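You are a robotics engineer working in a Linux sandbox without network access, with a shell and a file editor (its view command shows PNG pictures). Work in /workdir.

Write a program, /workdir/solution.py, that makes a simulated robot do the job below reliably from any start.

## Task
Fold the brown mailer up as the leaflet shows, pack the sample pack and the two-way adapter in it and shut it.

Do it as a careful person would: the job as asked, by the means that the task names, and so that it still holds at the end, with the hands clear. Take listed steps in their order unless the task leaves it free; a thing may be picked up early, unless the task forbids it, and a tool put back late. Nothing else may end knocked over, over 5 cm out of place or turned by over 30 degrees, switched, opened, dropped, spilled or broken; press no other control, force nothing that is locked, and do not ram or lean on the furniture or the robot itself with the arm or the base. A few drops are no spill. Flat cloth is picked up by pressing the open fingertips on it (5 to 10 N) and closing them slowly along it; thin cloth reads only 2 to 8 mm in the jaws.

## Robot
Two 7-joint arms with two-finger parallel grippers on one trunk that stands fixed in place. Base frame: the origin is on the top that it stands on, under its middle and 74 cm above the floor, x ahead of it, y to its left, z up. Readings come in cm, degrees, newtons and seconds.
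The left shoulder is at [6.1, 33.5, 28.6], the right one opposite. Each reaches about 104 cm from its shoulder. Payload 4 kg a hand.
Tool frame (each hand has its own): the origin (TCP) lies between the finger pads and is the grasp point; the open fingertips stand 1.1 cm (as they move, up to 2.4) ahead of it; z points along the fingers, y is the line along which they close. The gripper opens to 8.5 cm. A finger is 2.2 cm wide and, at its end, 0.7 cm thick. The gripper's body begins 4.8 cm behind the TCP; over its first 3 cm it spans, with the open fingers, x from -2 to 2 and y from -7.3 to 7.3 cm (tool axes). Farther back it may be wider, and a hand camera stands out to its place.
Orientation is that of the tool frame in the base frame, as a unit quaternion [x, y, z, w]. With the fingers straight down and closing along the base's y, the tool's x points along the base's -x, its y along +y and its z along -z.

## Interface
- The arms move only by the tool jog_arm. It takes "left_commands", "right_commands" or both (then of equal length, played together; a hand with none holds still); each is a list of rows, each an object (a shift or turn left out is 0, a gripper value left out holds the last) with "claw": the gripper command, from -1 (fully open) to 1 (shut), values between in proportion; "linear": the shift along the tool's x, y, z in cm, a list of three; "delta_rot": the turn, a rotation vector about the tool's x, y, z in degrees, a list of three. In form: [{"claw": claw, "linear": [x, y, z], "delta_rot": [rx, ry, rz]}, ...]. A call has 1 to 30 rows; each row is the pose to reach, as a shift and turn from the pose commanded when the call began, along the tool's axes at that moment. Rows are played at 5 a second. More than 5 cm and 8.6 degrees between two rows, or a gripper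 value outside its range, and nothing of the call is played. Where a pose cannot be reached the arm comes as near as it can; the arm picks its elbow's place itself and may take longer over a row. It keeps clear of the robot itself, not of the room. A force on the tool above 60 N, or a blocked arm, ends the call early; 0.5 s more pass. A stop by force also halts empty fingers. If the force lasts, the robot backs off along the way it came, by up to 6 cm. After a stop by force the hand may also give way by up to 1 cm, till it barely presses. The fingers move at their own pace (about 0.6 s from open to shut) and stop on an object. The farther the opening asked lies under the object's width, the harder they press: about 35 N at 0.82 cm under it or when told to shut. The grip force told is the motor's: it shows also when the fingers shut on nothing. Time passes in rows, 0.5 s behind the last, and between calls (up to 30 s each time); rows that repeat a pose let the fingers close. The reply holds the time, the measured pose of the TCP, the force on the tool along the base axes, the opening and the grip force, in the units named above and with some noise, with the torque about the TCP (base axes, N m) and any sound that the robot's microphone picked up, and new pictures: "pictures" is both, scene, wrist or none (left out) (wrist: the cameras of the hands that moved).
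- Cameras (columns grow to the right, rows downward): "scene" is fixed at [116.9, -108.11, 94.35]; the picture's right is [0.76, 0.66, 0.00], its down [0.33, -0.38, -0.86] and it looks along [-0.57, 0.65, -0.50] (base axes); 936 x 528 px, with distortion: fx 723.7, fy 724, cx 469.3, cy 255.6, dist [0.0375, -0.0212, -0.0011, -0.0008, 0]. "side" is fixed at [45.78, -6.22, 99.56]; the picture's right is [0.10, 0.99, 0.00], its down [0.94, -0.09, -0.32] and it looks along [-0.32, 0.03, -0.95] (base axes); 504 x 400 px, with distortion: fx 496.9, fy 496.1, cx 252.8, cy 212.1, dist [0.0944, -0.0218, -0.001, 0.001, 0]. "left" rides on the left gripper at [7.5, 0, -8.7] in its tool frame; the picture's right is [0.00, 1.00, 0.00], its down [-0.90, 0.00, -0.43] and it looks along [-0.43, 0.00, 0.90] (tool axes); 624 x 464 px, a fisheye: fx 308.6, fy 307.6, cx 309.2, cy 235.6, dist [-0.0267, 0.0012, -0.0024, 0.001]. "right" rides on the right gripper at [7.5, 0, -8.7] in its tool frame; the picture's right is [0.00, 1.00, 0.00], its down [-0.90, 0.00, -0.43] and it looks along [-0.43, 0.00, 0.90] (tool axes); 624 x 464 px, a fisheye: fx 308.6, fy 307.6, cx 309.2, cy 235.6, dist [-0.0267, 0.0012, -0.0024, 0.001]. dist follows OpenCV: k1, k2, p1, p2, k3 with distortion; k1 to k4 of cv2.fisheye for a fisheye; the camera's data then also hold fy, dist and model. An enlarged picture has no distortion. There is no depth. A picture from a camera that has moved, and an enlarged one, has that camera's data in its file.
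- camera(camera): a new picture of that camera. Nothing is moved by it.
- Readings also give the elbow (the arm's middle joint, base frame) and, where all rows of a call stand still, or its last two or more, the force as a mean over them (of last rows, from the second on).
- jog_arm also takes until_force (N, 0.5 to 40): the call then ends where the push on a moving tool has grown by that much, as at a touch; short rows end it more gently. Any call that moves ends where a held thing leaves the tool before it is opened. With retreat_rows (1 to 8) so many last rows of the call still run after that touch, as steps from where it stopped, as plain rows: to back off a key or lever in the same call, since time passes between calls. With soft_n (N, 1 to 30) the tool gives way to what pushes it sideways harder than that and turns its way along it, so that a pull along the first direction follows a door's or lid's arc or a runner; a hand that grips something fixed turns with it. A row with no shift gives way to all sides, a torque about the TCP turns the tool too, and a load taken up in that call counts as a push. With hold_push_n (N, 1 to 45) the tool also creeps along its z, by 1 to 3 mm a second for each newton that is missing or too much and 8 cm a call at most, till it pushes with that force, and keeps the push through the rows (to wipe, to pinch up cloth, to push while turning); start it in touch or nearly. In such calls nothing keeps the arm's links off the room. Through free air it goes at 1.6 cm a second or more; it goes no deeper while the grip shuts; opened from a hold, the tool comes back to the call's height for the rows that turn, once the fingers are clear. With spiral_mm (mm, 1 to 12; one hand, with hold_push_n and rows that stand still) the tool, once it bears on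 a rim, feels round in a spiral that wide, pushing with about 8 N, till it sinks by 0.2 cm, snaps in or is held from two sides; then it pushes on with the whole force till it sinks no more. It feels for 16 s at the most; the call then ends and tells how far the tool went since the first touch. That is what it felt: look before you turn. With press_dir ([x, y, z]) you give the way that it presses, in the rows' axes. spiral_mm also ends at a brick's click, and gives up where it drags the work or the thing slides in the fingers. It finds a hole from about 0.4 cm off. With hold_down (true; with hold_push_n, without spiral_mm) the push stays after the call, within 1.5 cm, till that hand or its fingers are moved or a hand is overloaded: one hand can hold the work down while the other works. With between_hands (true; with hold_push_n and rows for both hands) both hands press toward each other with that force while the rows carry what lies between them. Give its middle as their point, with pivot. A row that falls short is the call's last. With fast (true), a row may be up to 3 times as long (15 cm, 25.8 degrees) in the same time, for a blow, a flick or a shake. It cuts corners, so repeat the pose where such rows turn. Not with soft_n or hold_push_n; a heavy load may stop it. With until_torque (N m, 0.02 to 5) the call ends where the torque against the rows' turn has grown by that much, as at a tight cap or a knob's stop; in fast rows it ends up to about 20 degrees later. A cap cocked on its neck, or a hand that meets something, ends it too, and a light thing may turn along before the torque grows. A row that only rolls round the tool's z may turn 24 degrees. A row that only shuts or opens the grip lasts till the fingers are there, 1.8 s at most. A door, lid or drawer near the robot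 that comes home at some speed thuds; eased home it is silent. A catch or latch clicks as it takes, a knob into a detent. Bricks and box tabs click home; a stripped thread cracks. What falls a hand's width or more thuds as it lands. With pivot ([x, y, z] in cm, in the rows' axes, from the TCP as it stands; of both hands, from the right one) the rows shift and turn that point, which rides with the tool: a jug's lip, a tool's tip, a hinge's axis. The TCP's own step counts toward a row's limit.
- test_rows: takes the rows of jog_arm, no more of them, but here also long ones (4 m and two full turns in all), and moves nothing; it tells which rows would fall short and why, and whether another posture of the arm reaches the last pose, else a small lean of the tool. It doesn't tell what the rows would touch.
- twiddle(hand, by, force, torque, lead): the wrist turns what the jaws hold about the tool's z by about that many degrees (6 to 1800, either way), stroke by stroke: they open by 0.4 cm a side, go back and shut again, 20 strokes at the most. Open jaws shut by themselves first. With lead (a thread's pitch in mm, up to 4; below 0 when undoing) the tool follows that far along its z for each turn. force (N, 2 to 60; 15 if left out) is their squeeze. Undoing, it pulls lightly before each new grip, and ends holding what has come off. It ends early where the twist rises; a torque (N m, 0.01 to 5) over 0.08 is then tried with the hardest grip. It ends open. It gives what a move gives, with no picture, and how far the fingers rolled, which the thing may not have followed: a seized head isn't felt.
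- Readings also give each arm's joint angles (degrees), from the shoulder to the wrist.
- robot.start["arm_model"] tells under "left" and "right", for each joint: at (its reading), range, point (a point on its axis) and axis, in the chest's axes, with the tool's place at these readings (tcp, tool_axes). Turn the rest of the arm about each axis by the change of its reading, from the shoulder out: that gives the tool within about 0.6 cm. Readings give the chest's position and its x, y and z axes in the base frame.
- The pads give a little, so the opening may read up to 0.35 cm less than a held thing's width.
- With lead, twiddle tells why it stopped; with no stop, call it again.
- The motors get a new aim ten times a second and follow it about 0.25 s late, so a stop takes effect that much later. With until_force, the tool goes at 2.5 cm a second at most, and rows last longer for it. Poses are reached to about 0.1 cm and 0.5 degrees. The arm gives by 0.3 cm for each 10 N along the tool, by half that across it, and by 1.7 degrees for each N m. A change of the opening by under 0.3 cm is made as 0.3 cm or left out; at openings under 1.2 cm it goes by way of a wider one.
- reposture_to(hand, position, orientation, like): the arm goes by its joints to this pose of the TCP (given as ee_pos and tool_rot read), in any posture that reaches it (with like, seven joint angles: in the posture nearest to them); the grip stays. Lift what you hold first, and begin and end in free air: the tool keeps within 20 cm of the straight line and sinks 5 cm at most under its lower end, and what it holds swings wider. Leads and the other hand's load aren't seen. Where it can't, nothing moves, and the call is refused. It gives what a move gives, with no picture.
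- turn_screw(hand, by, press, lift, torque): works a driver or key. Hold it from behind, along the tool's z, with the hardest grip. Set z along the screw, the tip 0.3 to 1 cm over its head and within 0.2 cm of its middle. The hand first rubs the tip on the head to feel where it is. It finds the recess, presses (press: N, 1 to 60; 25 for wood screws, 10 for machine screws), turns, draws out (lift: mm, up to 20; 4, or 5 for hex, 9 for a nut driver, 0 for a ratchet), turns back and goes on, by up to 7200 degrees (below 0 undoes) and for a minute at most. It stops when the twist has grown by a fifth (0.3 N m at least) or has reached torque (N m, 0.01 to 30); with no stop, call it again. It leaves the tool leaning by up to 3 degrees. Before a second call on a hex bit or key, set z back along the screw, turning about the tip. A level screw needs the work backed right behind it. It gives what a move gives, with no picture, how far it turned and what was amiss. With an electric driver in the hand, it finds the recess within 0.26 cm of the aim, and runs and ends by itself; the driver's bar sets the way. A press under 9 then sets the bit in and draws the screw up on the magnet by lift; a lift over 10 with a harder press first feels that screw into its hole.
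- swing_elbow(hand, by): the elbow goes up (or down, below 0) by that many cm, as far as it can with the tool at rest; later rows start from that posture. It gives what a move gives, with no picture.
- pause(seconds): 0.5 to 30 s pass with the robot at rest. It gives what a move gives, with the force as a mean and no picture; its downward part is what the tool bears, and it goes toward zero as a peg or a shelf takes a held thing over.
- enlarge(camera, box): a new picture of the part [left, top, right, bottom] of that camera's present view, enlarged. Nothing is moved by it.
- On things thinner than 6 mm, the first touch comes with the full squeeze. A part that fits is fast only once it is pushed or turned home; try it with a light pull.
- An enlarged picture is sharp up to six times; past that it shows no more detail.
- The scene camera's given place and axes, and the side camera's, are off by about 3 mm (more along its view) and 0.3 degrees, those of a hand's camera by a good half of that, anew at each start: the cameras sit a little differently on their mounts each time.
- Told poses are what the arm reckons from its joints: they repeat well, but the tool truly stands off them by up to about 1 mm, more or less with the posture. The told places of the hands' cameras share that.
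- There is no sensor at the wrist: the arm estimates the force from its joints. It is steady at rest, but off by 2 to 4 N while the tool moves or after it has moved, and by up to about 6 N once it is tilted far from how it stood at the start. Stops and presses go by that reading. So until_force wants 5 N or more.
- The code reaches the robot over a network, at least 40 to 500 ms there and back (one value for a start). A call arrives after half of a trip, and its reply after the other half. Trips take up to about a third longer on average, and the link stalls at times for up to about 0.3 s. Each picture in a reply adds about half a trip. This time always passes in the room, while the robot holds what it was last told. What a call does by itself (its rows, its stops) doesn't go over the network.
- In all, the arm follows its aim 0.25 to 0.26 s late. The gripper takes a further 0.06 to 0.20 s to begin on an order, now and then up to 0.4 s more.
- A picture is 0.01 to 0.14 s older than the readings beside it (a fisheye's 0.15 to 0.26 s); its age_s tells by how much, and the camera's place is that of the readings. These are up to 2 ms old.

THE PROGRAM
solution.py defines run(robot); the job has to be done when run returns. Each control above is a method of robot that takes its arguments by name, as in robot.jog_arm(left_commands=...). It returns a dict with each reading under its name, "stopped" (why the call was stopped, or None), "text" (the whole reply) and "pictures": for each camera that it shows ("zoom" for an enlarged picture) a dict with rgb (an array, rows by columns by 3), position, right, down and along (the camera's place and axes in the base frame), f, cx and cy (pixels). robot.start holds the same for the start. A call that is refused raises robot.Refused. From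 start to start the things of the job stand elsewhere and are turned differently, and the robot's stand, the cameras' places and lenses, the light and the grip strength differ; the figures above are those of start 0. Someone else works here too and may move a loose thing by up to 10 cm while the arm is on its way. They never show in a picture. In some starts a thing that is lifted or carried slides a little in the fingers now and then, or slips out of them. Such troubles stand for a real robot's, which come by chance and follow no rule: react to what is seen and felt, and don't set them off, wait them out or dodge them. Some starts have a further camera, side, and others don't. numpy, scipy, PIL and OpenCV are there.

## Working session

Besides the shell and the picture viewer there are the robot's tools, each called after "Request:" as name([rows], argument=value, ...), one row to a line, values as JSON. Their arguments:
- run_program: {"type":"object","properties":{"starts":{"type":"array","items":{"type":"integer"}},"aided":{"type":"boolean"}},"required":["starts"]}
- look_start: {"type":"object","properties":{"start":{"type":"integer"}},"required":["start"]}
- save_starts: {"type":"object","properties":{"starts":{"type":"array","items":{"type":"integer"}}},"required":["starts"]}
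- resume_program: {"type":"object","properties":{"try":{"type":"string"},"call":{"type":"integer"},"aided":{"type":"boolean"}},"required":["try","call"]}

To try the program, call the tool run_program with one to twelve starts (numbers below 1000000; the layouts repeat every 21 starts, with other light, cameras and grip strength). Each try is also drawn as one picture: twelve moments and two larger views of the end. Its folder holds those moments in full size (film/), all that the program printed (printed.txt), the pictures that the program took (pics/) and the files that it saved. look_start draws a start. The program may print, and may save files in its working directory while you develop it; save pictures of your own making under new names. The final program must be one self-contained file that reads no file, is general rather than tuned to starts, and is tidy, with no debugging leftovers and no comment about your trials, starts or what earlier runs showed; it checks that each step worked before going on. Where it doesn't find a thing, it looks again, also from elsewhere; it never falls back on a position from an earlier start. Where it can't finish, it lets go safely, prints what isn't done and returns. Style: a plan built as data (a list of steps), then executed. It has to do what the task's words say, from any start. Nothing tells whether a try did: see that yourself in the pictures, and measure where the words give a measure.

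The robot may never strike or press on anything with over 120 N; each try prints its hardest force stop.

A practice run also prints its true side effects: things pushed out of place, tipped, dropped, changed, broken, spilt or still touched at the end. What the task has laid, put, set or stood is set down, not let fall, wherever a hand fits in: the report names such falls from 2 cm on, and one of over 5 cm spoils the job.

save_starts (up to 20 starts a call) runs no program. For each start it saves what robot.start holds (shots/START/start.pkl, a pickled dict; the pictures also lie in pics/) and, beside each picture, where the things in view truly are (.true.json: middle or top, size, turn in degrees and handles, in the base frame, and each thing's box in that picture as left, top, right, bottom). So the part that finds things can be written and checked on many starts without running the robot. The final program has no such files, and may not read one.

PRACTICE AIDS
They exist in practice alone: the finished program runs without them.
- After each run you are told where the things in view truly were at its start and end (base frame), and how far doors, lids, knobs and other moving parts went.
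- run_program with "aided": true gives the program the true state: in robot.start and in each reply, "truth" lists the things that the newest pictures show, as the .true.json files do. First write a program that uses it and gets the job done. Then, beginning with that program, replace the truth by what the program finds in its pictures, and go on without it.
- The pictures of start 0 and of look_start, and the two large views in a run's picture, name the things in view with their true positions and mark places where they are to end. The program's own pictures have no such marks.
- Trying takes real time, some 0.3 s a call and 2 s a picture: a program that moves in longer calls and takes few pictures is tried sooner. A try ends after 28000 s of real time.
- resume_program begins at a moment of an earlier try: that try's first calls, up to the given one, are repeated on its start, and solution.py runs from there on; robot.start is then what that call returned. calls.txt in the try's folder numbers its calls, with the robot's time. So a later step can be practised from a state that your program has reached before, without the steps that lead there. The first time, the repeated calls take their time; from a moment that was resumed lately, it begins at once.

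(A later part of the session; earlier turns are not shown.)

View /workdir/pics/m_side_0.png

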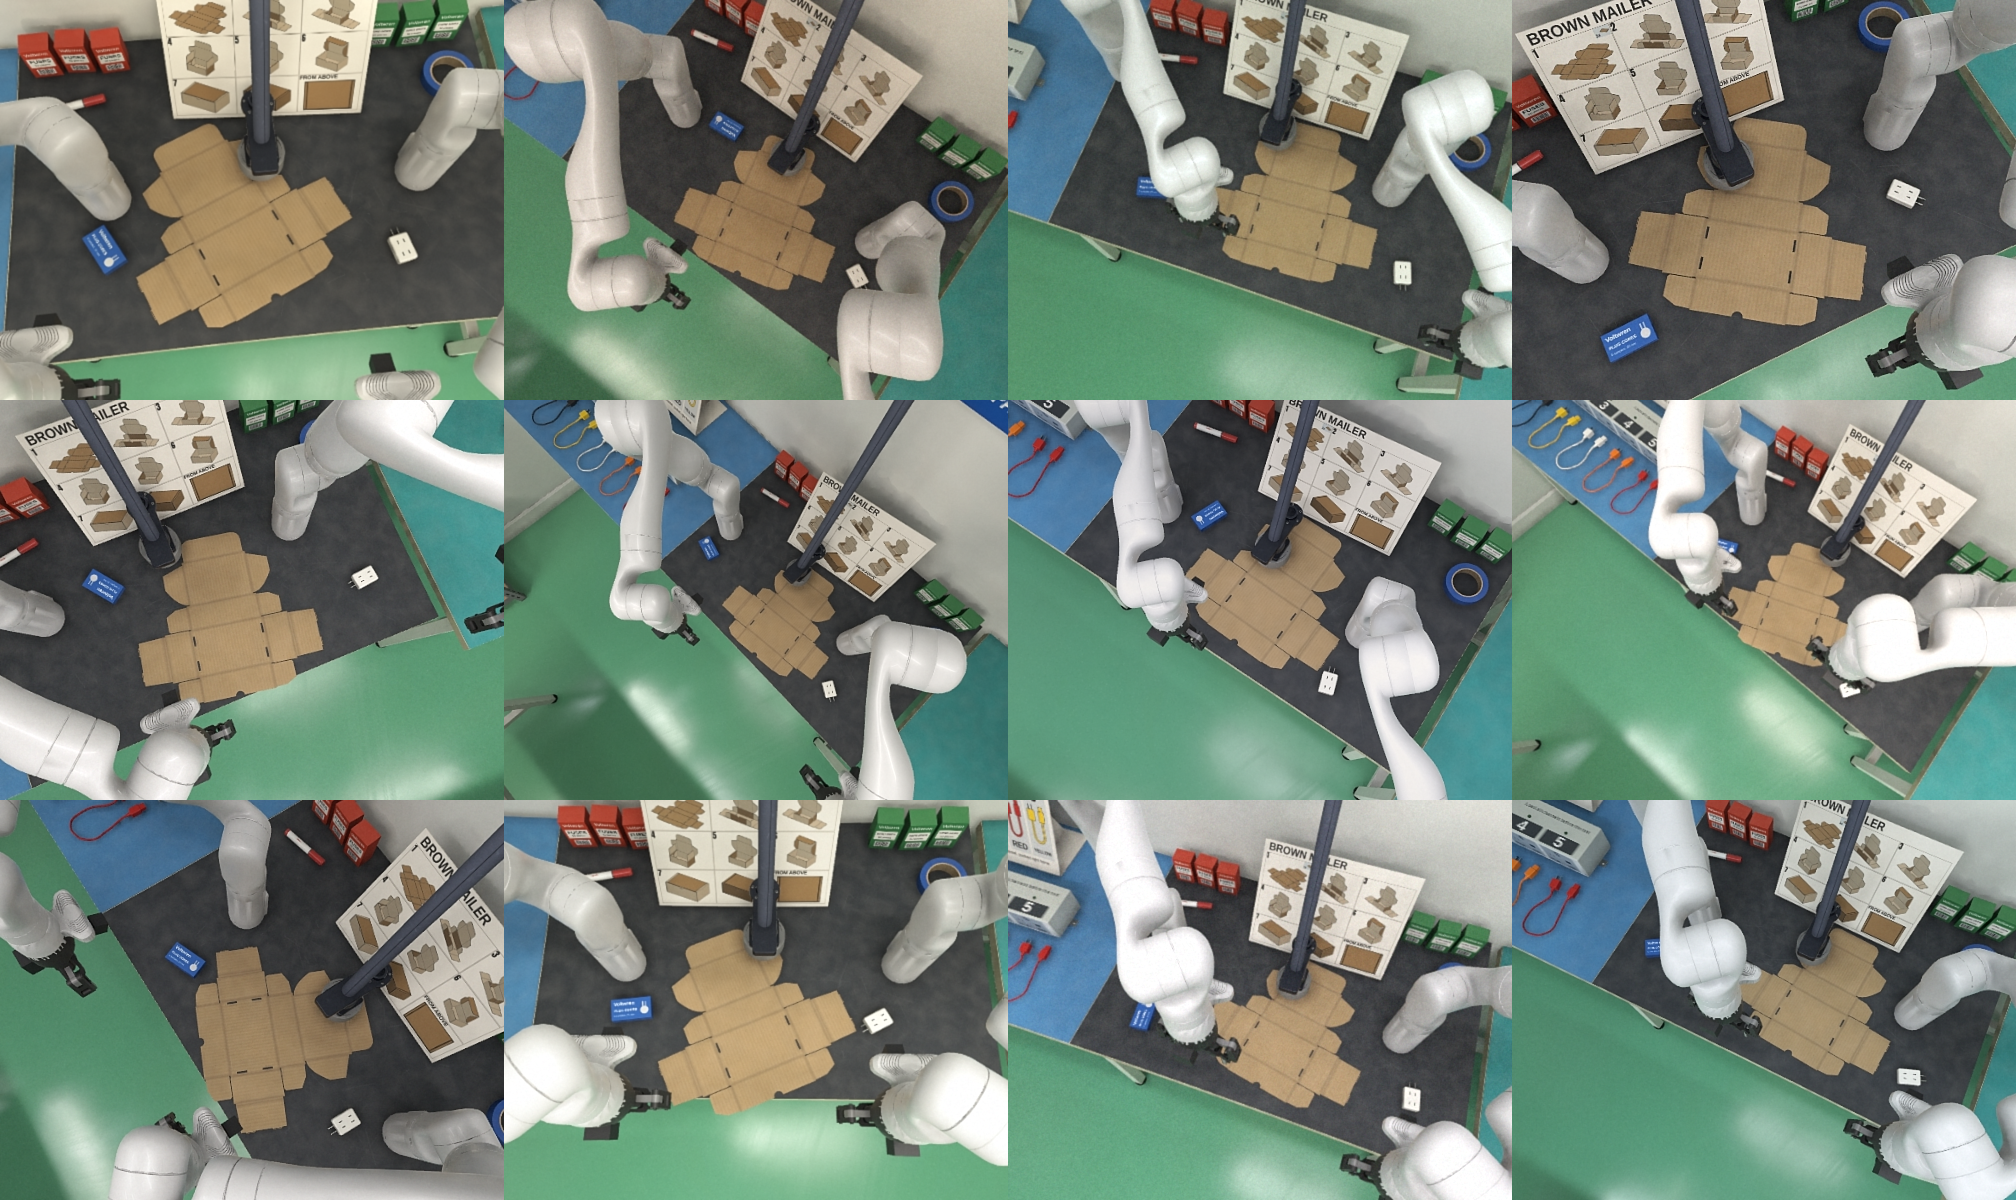

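View /workdir/pics/m_side_12.png

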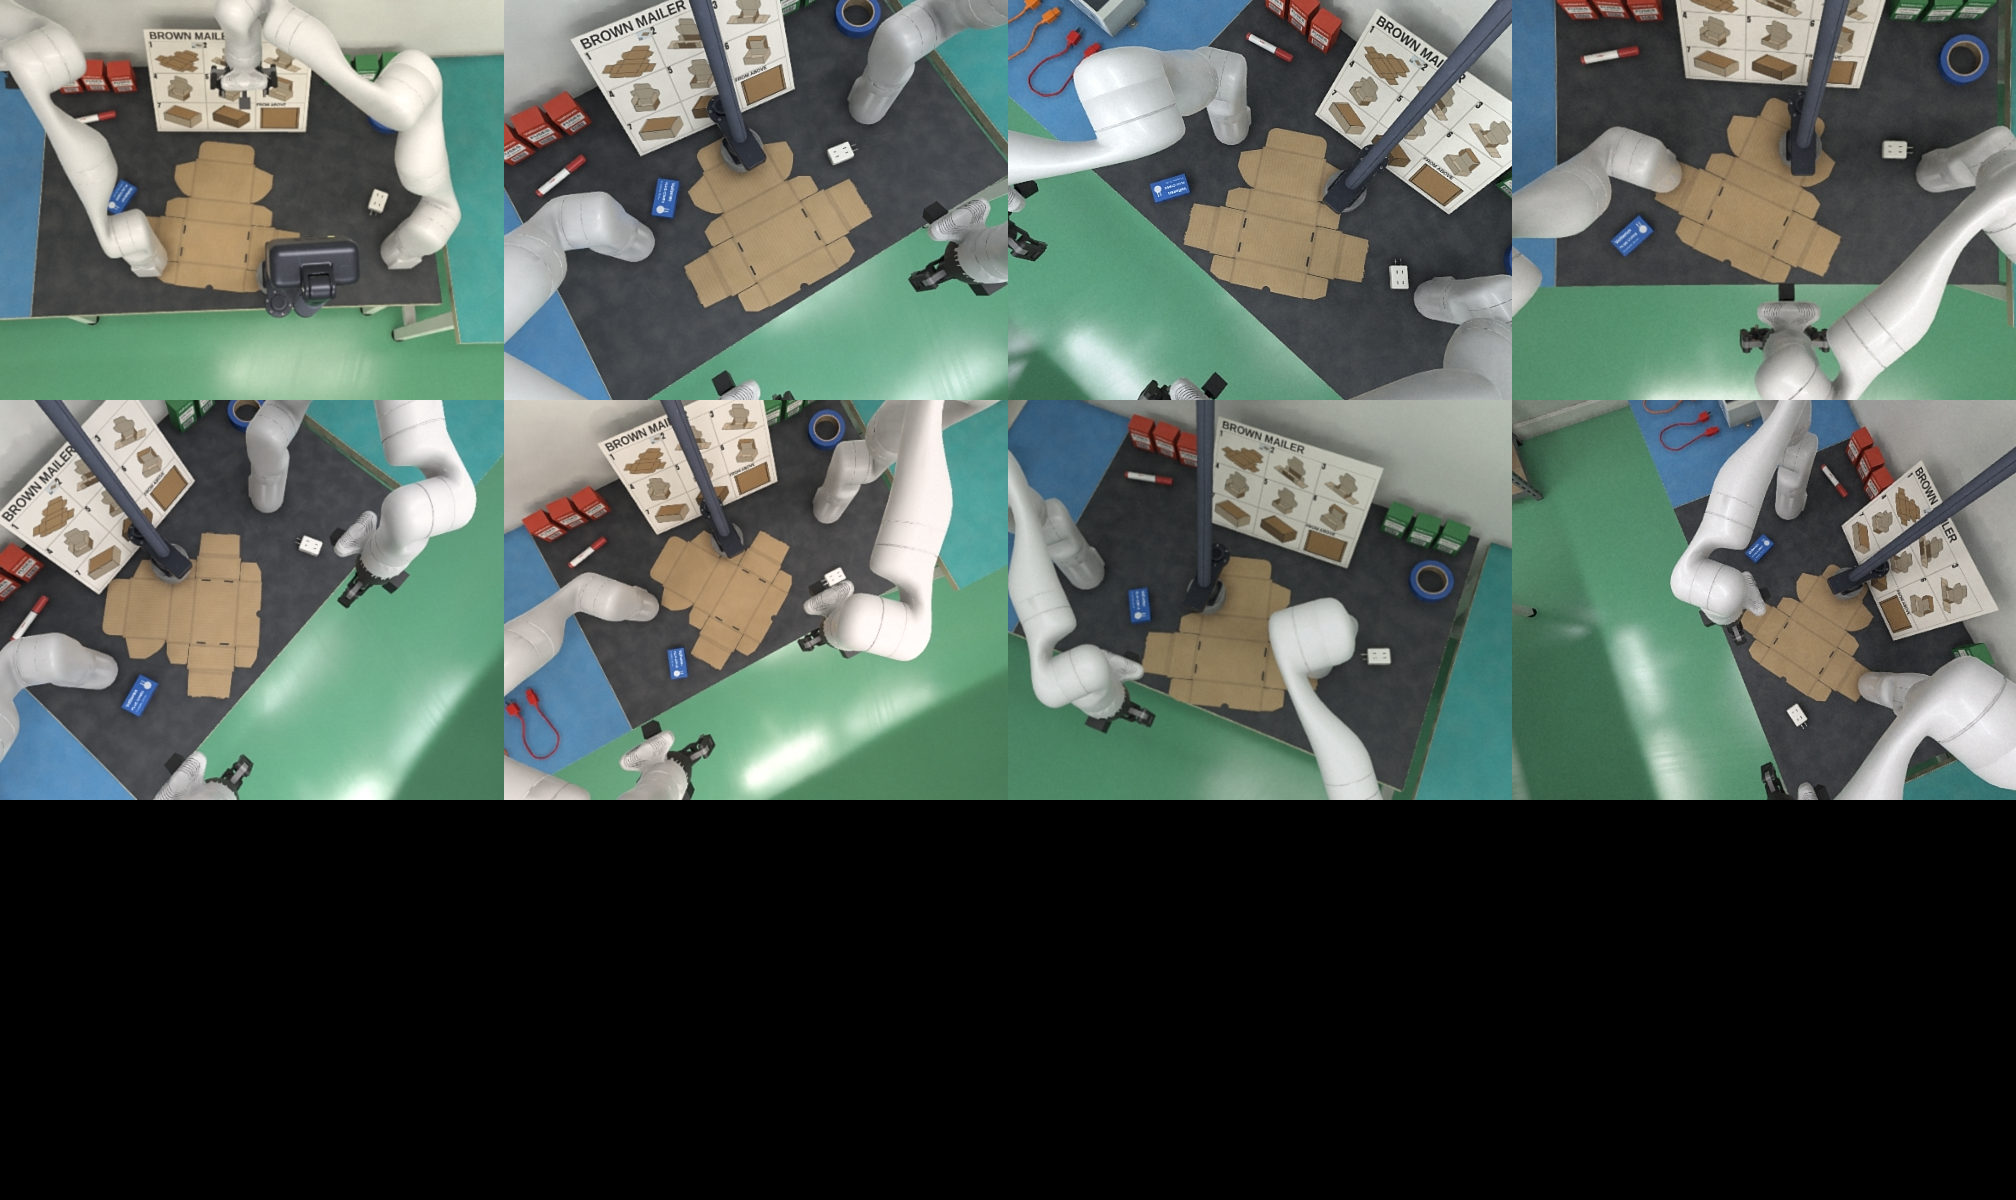

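View /workdir/pics/m_scene_12.png

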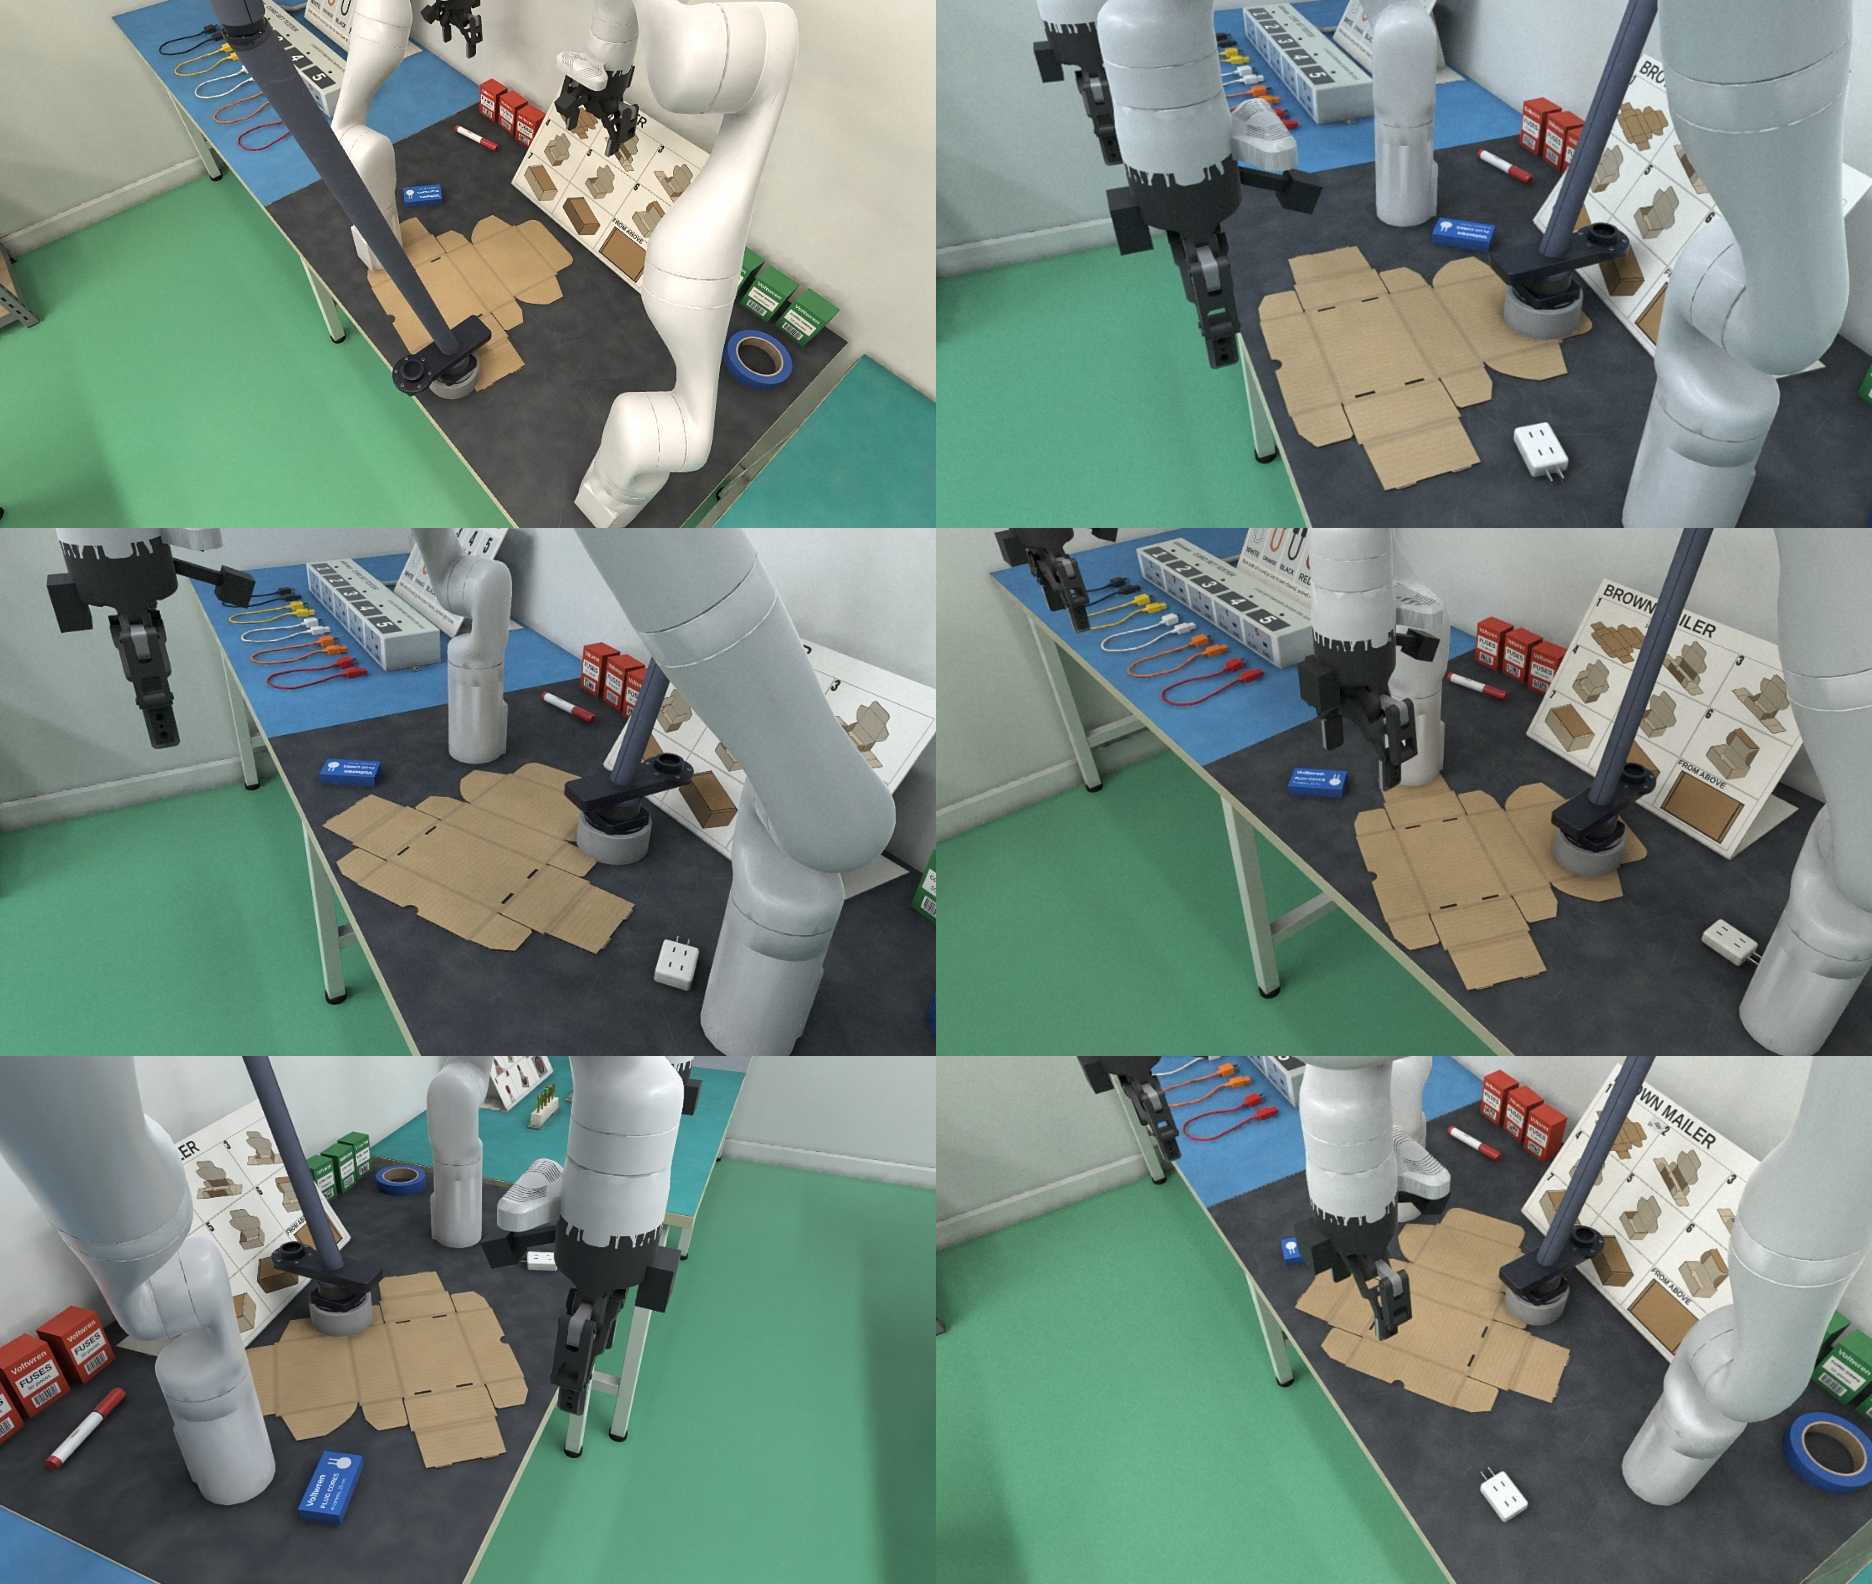

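```bash
cd /workdir; cat > solution.py <<'E'
import numpy as np, json
from PIL import Image
def run(robot):
    print(robot.start.get('truth'))
    r=robot.enlarge(camera='side',box=[135,20,325,140])
    print(r['text'])
    print({k:v for k,v in r['pictures']['zoom'].items() if k!='rgb'}, r['pictures']['zoom']['rgb'].shape)
    r=robot.jog_arm(right_commands=[{'linear':[0,4*i,0]} for i in range(-1,-9,-1)])
    print(r['text'])
    r=robot.enlarge(camera='side',box=[135,20,325,140])
    r=robot.enlarge(camera='side',box=[135,50,230,140])
    r=robot.enlarge(camera='side',box=[225,30,325,140])
    r=robot.enlarge(camera='side',box=[120,130,330,310])
    print([x for x in dir(robot) if not x.startswith('_')])
E
```

```text
(no output)
```

Request:
run_program(starts=[12], aided=true)

```text
start 12: the program ran to its end; ended at 4 s after 6 calls; force stops 0; side effects: none; picture: runs/002_start12/film.png
truly, at the start (base frame, cm): brown mailer middle [9.7, 15.8, 0.2], turned -98.0 degrees; sample pack middle [23.1, 41.3, 1.0], turned 149.0 degrees; brown mailer inside top [10.1, 15.7, 0.3], turned -98.0 degrees; two-way adapter middle [19.3, -28.5, 1.0], turned 157.0 degrees; fuse carton middle [58.0, 56.0, 4.5], turned -87.0 degrees; fuse carton middle [58.5, 48.5, 4.5], turned -92.0 degrees; marker pen middle [47.0, 50.0, 0.9], turned -78.0 degrees; fuse carton middle [58.0, 41.0, 4.5], turned -85.0 degrees; leaflet middle [51.9, 10.2, 13.3], turned -92.0 degrees; brown mailer tuck flap middle [35.9, 12.1, 0.2], turned to -0.0 degrees (shut 90.0, open 0.0); brown mailer lid middle [27.5, 13.3, 0.2], turned to -0.0 degrees (shut 90.0, open 0.0); brown mailer right lid wing middle [26.1, 2.8, 0.2], turned to 0.0 degrees (shut 90.0, open 0.0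); brown mailer left lid wing middle [29.0, 23.7, 0.2], turned to 0.0 degrees (shut 90.0, open 0.0); brown mailer back wall middle [18.7, 14.5, 0.2], turned to -0.0 degrees (shut 90.0, open 0.0); brown mailer right back ear middle [16.9, 3.0, 0.2], turned to 0.0 degrees (shut 90.0, open 0.0); brown mailer left back ear middle [20.2, 26.0, 0.2], turned to 0.0 degrees (shut 90.0, open 0.0)
truly, at the end (base frame, cm): brown mailer middle [9.7, 15.8, 0.2], turned -98.0 degrees; sample pack middle [23.1, 41.3, 1.0], turned 149.0 degrees; brown mailer inside top [10.1, 15.7, 0.3], turned -98.0 degrees; two-way adapter middle [19.3, -28.5, 1.0], turned 157.0 degrees; fuse carton middle [58.0, 56.0, 4.5], turned -87.0 degrees; fuse carton middle [58.5, 48.5, 4.5], turned -92.0 degrees; marker pen middle [47.0, 50.0, 0.9], turned -78.0 degrees; fuse carton middle [58.0, 41.0, 4.5], turned -85.0 degrees; masking tape middle [46.0, -34.0, 1.3], turned -90.0 degrees; grip carton middle [58.0, -27.5, 4.5], turned -89.0 degrees; grip carton middle [58.5, -20.0, 4.5], turned -94.0 degrees; grip carton middle [58.5, -35.0, 4.5], turned -93.0 degrees; brown mailer right lid wing middle [26.1, 2.8, 0.2], turned to 0.0 degrees (shut 90.0, open 0.0)
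truly, parts that move: brown mailer tuck flap turns from 90 (shut) to 0 (open) degrees: -0 at the start, -0 to -0 on the way, -0 at the end; brown mailer lid turns from 90 (shut) to 0 (open) degrees: -0 at the start, -0 to -0 on the way, -0 at the end; brown mailer right lid wing turns from 90 (shut) to 0 (open) degrees: 0 at the start, 0 to 0 on the way, 0 at the end; brown mailer left lid wing turns from 90 (shut) to 0 (open) degrees: 0 at the start, 0 to 0 on the way, 0 at the end; brown mailer back wall turns from 90 (shut) to 0 (open) degrees: -0 at the start, -0 to -0 on the way, -0 at the end; brown mailer right back ear turns from 90 (shut) to 0 (open) degrees: 0 at the start, 0 to 0 on the way, 0 at the end; brown mailer left back ear turns from 90 (shut) to 0 (open) degrees: 0 at the start, 0 to 0 on the way, 0 at the end
p_z': [0.0, 26.5]}, {'name': 'brown mailer tuck flap', 'centre': [35.9, 12.1, 0.2], 'handles': [[37.9, 11.8, 0.2]], 'moves': 'turns', 'axis': [-0.14, -0.99, 0.0], 'pivot': [33.1, 12.5, 0.2], 'now': -0.0, 'shut_open': [90.0, 0.0]}, {'name': 'brown mailer lid', 'centre': [27.5, 13.3, 0.2], 'moves': 'turns', 'axis': [-0.14, -0.99, 0.0], 'pivot': [21.8, 14.1, 0.2], 'now': -0.0, 'shut_open': [90.0, 0.0]}, {'name': 'brown mailer right lid wing', 'centre': [26.1, 2.8, 0.2], 'handles': [[27.0, 0.4, 0.2]], 'moves': 'turns', 'axis': [-0.99, 0.14, 0.0], 'pivot': [26.2, 5.2, 0.2], 'now': 0.0, 'shut_open': [90.0, 0.0]}, {'name': 'brown mailer left lid wing', 'centre': [29.0, 23.7, 0.2], 'handles': [[30.5, 25.8, 0.2]], 'moves': 'turns', 'axis': [0.99, -0.14, 0.0], 'pivot': [28.5, 21.4, 0.2], 'now': 0.0, 'shut_open': [90.0, 0.0]}, {'name': 'brown mailer back wall', 'centre': [18.7, 14.5, 0.2], 'moves': 'turns', 'axis': [-0.14, -0.99, 0.0], 'pivot': [15.5, 14.9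, 0.2], 'now': -0.0, 'shut_open': [90.0, 0.0]}, {'name': 'brown mailer right back ear', 'centre': [16.9, 3.0, 0.2], 'handles': [[16.2, 1.0, 0.2]], 'moves': 'turns', 'axis': [-0.99, 0.14, 0.0], 'pivot': [17.5, 5.6, 0.2], 'now': 0.0, 'shut_open': [90.0, 0.0]}, {'name': 'brown mailer left back ear', 'centre': [20.2, 26.0, 0.2], 'handles': [[20.1, 28.1, 0.2]], 'moves': 'turns', 'axis': [0.99, -0.14, 0.0], 'pivot': [20.0, 23.4, 0.2], 'now': 0.0, 'shut_open': [90.0, 0.0]}]
2.67 times; it has an f, cx and cy of its own
{'position': array([-24.83,   7.82, 146.35]), 'right': array([-0.0329, -0.9995,  0.    ]), 'down': array([-0.9589,  0.0316, -0.2818]), 'along': array([ 0.2817, -0.0093, -0.9595]), 'f': 1480.7, 'cx': 312.3, 'cy': 546.9, 'age_s': 0.04} (396, 504, 3)
clock: 3.1
left_ee_pos: [47.95, 58.01, 23.55]
left_tool_rot: [0.0, 1.0, 0.0, 0.0]
left_contact_force: [-0.2, 0.1, 0.3]
left_wrist_torque: [-0.08, 0.07, 0.01]
left_width: 8.52
left_grasp_force: 0.0
left_joint angles: [-15.2, 28.5, 24.9, 84.3, -12.4, 69.9, -138.3]
left_elbow: [25.51, 38.9, 65.39]
right_ee_pos: [36.97, -25.04, 32.86]
right_tool_rot: [0.0, 1.0, 0.001, -0.001]
right_contact_force: [1.3, -0.6, 0.9]
right_wrist_torque: [-0.01, 0.28, 0.21]
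right_width: 8.52
right_grasp_force: 0.0
right_joint angles: [22.7, 1.6, 8.9, 101.0, -0.4, 77.5, 166.3]
right_elbow: [7.41, -33.01, 70.59]
right joints allow a turn about the tool's z of: [340.0, 0.0]
chest position: [-0.0, 0.01, 28.57]
chest axes: [[1.0, 0.0, 0.0], [0.0, 1.0, 0.0], [0.0, 0.0, 1.0]]
['Refused', 'start']
```

```bash
cd /workdir; ls -R runs/002_start12; cat runs/002_start12/calls.txt; python3 -c "
from PIL import Image
import glob
fs=sorted(glob.glob('runs/002_start12/pics/*zoom*.png'))
print(fs)
M=Image.new('RGB',(2016,1584))
for j,f in enumerate(fs[1:5]):
    im=Image.open(f); M.paste(im.resize((im.width*2,im.height*2),Image.LANCZOS),((j%2)*1008,(j//2)*792))
M.save('pics/a.png')
"
```

```text
runs/002_start12:
calls.txt
film
film.png
pics
printed.txt
solution.py

runs/002_start12/film:
00_0s.png
01_0s.png
02_0s.png
03_0s.png
04_0s.png
05_0s.png
06_4s.png
07_4s.png
08_4s.png
09_4s.png
10_4s.png
11_4s.png

runs/002_start12/pics:
000_left.json
000_left.png
000_right.json
000_right.png
000_scene.json
000_scene.png
000_side.json
000_side.png
001_zoom.json
001_zoom.png
003_zoom.json
003_zoom.png
004_zoom.json
004_zoom.png
005_zoom.json
005_zoom.png
006_zoom.json
006_zoom.png
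1 0.1 s enlarge
2 3.1 s jog_arm
3 3.2 s enlarge
4 3.4 s enlarge
5 3.6 s enlarge
6 3.7 s enlarge
['runs/002_start12/pics/001_zoom.png', 'runs/002_start12/pics/003_zoom.png', 'runs/002_start12/pics/004_zoom.png', 'runs/002_start12/pics/005_zoom.png', 'runs/002_start12/pics/006_zoom.png']
```

View /workdir/pics/a.png

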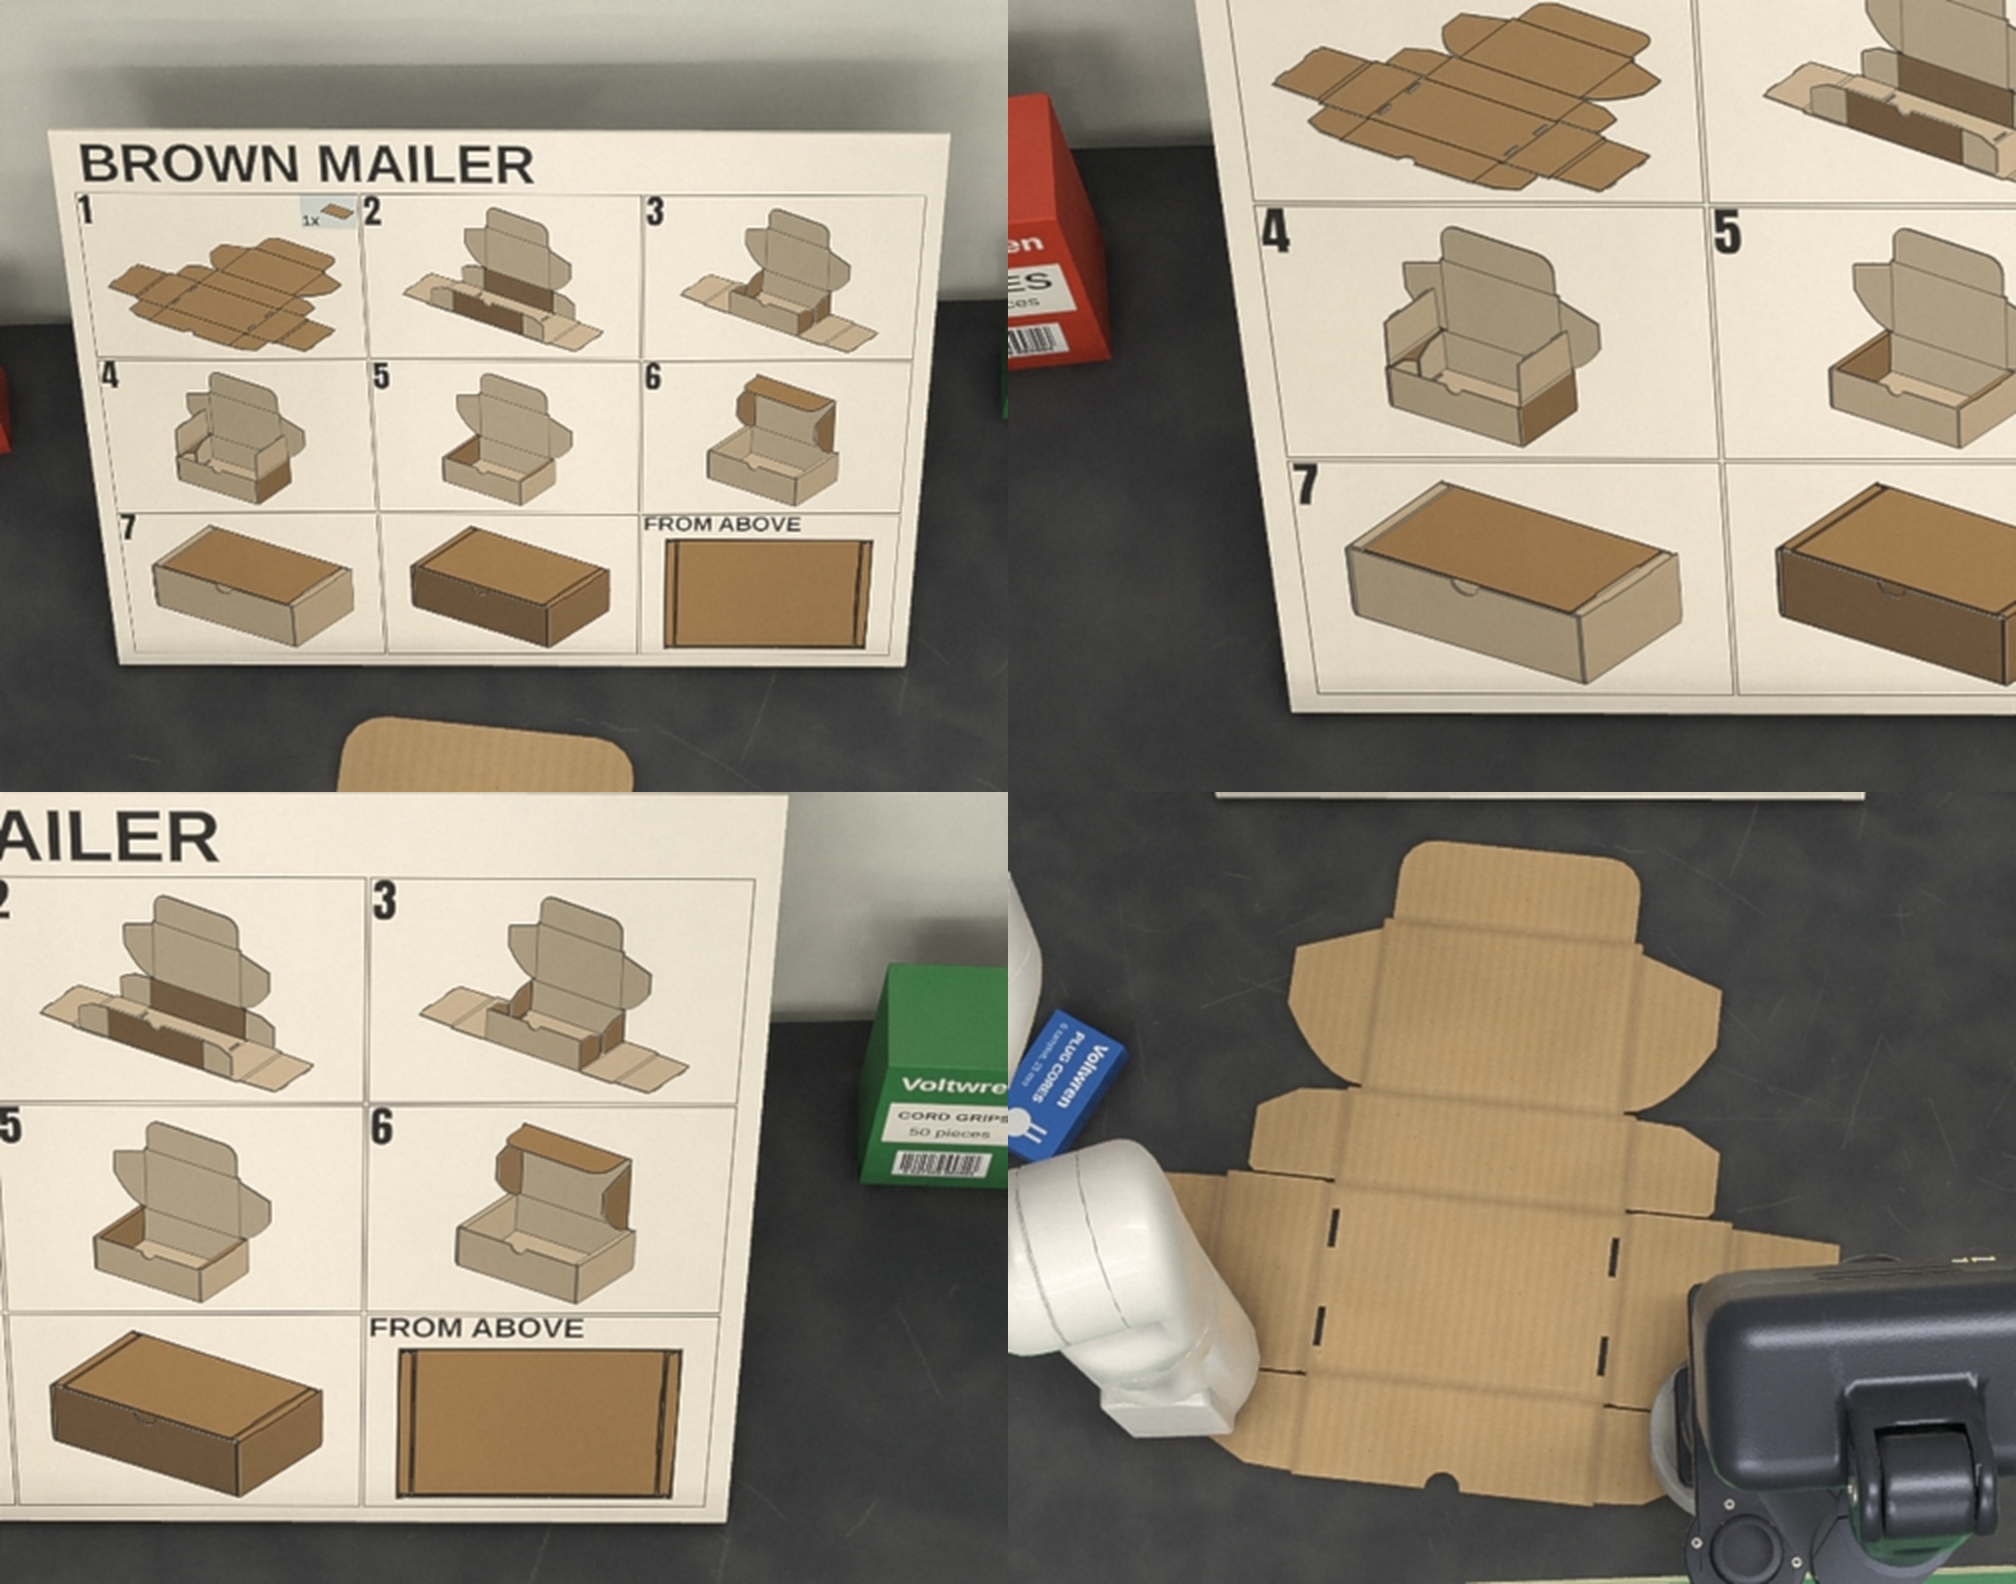

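```bash
cd /workdir; cat > geo.py <<'E'
import pickle,json,glob,numpy as np,collections
acc=collections.defaultdict(list)
for i in range(20):
    th={}
    for f in glob.glob(f'shots/{i}/pics/*.true.json'):
        for t in json.load(open(f))['things']: th[t['name']]=t
    m=th['brown mailer']; a=np.radians(m['yaw']); R=np.array([[np.cos(a),np.sin(a)],[-np.sin(a),np.cos(a)]])
    c=np.array(m['centre'][:2])
    for n,t in th.items():
        if n.startswith('brown mailer '):
            for k in ('centre','pivot','top'):
                if k in t: acc[n[13:],k].append(R@(np.array(t[k][:2])-c))
            if 'handles' in t: acc[n[13:],'h'].append(R@(np.array(t['handles'][0][:2])-c))
            if 'axis' in t: acc[n[13:],'ax'].append(R@(np.array(t['axis'][:2])))
for k in sorted(acc): print(k,np.round(np.mean(acc[k],0),2),np.round(np.std(acc[k],0),2),len(acc[k]))
E
python3 geo.py | grep -v "'ax'"
```

```text
('back wall', 'centre') [-0.03  9.08] [0.05 0.04] 15
('back wall', 'pivot') [-0.01  5.88] [0.04 0.03] 15
('front wall', 'centre') [-0.02 -9.02] [0.05 0.03] 19
('front wall', 'pivot') [ 0.  -5.9] [0.04 0.04] 19
('inside', 'top') [0.   0.39] [0.03 0.05] 20
('left back ear', 'centre') [-11.64   8.91] [0.06 0.07] 16
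('left back ear', 'h') [-13.69   8.52] [0.06 0.09] 16
('left back ear', 'pivot') [-9.01  9.13] [0.06 0.06] 16
('left front ear', 'centre') [-11.62  -8.92] [0.06 0.07] 19
('left front ear', 'h') [-13.7   -8.51] [0.06 0.09] 19
('left front ear', 'pivot') [-9.   -9.11] [0.06 0.06] 19
('left inner wall', 'centre') [-1.941e+01  1.000e-02] [0.04 0.12] 17
('left inner wall', 'h') [-2.175e+01  1.000e-02] [0.04 0.13] 17
('left inner wall', 'pivot') [-1.631e+01  1.000e-02] [0.05 0.11] 17
('left lid wing', 'centre') [-10.56  17.98] [0.08 0.07] 5
('left lid wing', 'h') [-12.83  19.18] [0.1  0.08] 5
('left lid wing', 'pivot') [-8.22 17.77] [0.08 0.07] 5
('left outer wall', 'centre') [-1.251e+01 -1.000e-02] [0.04 0.08] 17
('left outer wall', 'pivot') [-9.35 -0.  ] [0.03 0.06] 17
('left wall top', 'centre') [-1.599e+01  1.000e-02] [0.03 0.11] 17
('left wall top', 'pivot') [-15.65  -0.  ] [0.04 0.1 ] 17
('lid', 'centre') [ 0.02 17.96] [0.02 0.02] 2
('lid', 'pivot') [ 0.  12.2] [0.01 0.02] 2
('right back ear', 'centre') [11.6   8.95] [0.06 0.03] 8
('right back ear', 'h') [13.67  8.57] [0.06 0.06] 8
('right back ear', 'pivot') [8.95 9.14] [0.04 0.05] 8
('right front ear', 'centre') [11.6  -8.91] [0.06 0.07] 18
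('right front ear', 'h') [13.68 -8.52] [0.05 0.08] 18
('right front ear', 'pivot') [ 8.98 -9.12] [0.06 0.05] 18
('right inner wall', 'centre') [19.39  0.03] [0.04 0.1 ] 13
('right inner wall', 'h') [21.72  0.04] [0.03 0.1 ] 13
('right inner wall', 'pivot') [16.29  0.02] [0.03 0.08] 13
('right lid wing', 'centre') [10.6  18.01] [0.01 0.04] 2
('right lid wing', 'h') [12.87 19.24] [0.03 0.03] 2
('right lid wing', 'pivot') [ 8.24 17.81] [0.04 0.01] 2
('right outer wall', 'centre') [12.49  0.02] [0.04 0.06] 15
('right outer wall', 'pivot') [9.31 0.03] [0.04 0.04] 15
('right wall top', 'centre') [15.95  0.02] [0.03 0.08] 14
('right wall top', 'pivot') [15.63  0.04] [0.04 0.07] 14
('tuck flap', 'centre') [2.000e-02 2.646e+01] [0. 0.] 1
('tuck flap', 'h') [ 0.04 28.48] [0. 0.] 1
('tuck flap', 'pivot') [1.000e-02 2.363e+01] [0. 0.] 1
```

```bash
cd /workdir; cat > lib0.py <<'E'
import numpy as np, time
from scipy.spatial.transform import Rotation as Rot

def rot(axis,deg):
    a=np.asarray(axis,float); return Rot.from_rotvec(a/np.linalg.norm(a)*np.radians(deg)).as_matrix()
def frame(R,p):
    T=np.eye(4);T[:3,:3]=R;T[:3,3]=p;return T
def down(psi): return rot([0,0,1],psi)@np.diag([-1.,1,-1])
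def interp(A,B,s):
    rv=Rot.from_matrix(A[:3,:3].T@B[:3,:3]).as_rotvec()
    return frame(A[:3,:3]@Rot.from_rotvec(rv*s).as_matrix(),A[:3,3]*(1-s)+B[:3,3]*s)
def gap(A,B):
    return np.linalg.norm(A[:3,3]-B[:3,3]),np.degrees(Rot.from_matrix(A[:3,:3].T@B[:3,:3]).magnitude())
class Bot:
    def __init__(s,robot):
        s.r=robot;s.last=robot.start
        s.cmd={h:s.meas(h) for h in('left','right')}
        s.truth={}
        s.note(robot.start)
    def note(s,r):
        for t in r.get('truth') or []: s.truth[t['name'].replace('brown mailer ','')]=t
    def meas(s,h): return frame(Rot.from_quat(s.last[h+'_tool_rot']).as_matrix(),s.last[h+'_ee_pos'])
    def force(s,h): return np.array(s.last[h+'_contact_force'])
    def look(s,cam='side',show=True):
        r=s.r.camera(camera=cam);s.note(r)
        if show: print('  look',cam,{t['name'][13:]:t['now'] for t in r.get('truth') or [] if 'now' in t and abs(t['now'])>.5},[(t['centre'],t['yaw'],t['tilt']) for t in r.get('truth') or [] if t['name']=='brown mailer'])
        return r
    def go(s,left=None,right=None,claw=None,step=4.5,turn=8,hold=0,**kw):
        P={h:(p if isinstance(p,list) else [p]) for h,p in(('left',left),('right',right)) if p is not None}
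        n=max(len(p) for p in P.values())
        for h in P: P[h]=[s.cmd[h]]+P[h]+[P[h][-1]]*(n-len(P[h]))
        rows={h:[] for h in P}
        for i in range(n):
            k=max(1,max(int(np.ceil(max(gap(P[h][i],P[h][i+1])[0]/step,gap(P[h][i],P[h][i+1])[1]/turn))) for h in P))
            for h in P: rows[h]+=[interp(P[h][i],P[h][i+1],(j+1)/k) for j in range(k)]
        for h in P: rows[h]+=[rows[h][-1]]*hold
        N=len(rows[h])
        for a in range(0,N,30):
            args={}
            for h in P:
                inv=np.linalg.inv(s.cmd[h]);L=[]
                for T in rows[h][a:a+30]:
                    D=inv@T
                    row={'linear':D[:3,3].tolist(),'delta_rot':np.degrees(Rot.from_matrix(D[:3,:3]).as_rotvec()).tolist()}
                    if claw and h in claw: row['claw']=claw[h]
                    L.append(row)
                args[h+'_commands']=L
            r=s.r.jog_arm(**args,**kw);s.last=r;s.note(r)
            for h in P:
                s.cmd[h]=rows[h][a:a+30][-1]
            extra=[l for l in r['text'].split('\n') if not l.startswith(('clock','left_','right_','chest')) and 'joints allow' not in l]
            print('t%.1f'%r['clock'],*[f"{h[0]} err {np.round(s.meas(h)[:3,3]-s.cmd[h][:3,3],2)} {gap(s.meas(h),s.cmd[h])[1]:.1f} F {s.force(h)} w {r[h+'_width']}" for h in P],r['stopped'] or '',*extra)
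            if r['stopped'] or 'hold_push_n' in kw:
                for h in P: s.cmd[h]=s.meas(h)
                if r['stopped']: break
        return r
    def box(s):
        m=s.truth['brown mailer'];return frame(rot([0,0,1],m['yaw']),[*m['centre'][:2],0])
E
cat > e1.py <<'E'
def run(robot):
    t0=time.time()
    b=Bot(robot);M=b.box()
    yaw=b.truth['brown mailer']['yaw']
    def P(x,y,z,psi=0): return frame(down(yaw-90+psi),(M@[x,y,z,1])[:3])
    b.go(left=frame(down(0),[40,25,25]),right=frame(down(0),[35,-25,25]),claw={'left':1,'right':1})
    b.look()
    b.go(left=P(10,-8,18),pictures='wrist',hold=2)
    b.go(left=P(0,-8,18),pictures='wrist',hold=2)
    b.go(left=P(0,0,18),pictures='wrist',hold=2)
    b.go(left=P(3,0,4))
    b.go(left=P(3,0,1.5),until_force=6,step=.5)
    print(b.last['text'])
    b.go(left=b.cmd['left'],hold=3)
    print(b.last['text'])
    T=b.cmd['left'].copy();T[0,3]+=4
    b.go(left=T,step=.5,pictures='both')
    b.look()
    b.go(left=P(3,-4,10))
    print(b.last['text'])
    robot.enlarge(camera='scene',box=[520,200,720,380])
    print(time.time()-t0)
E
cat lib0.py e1.py > solution.py
```

```text
(no output)
```

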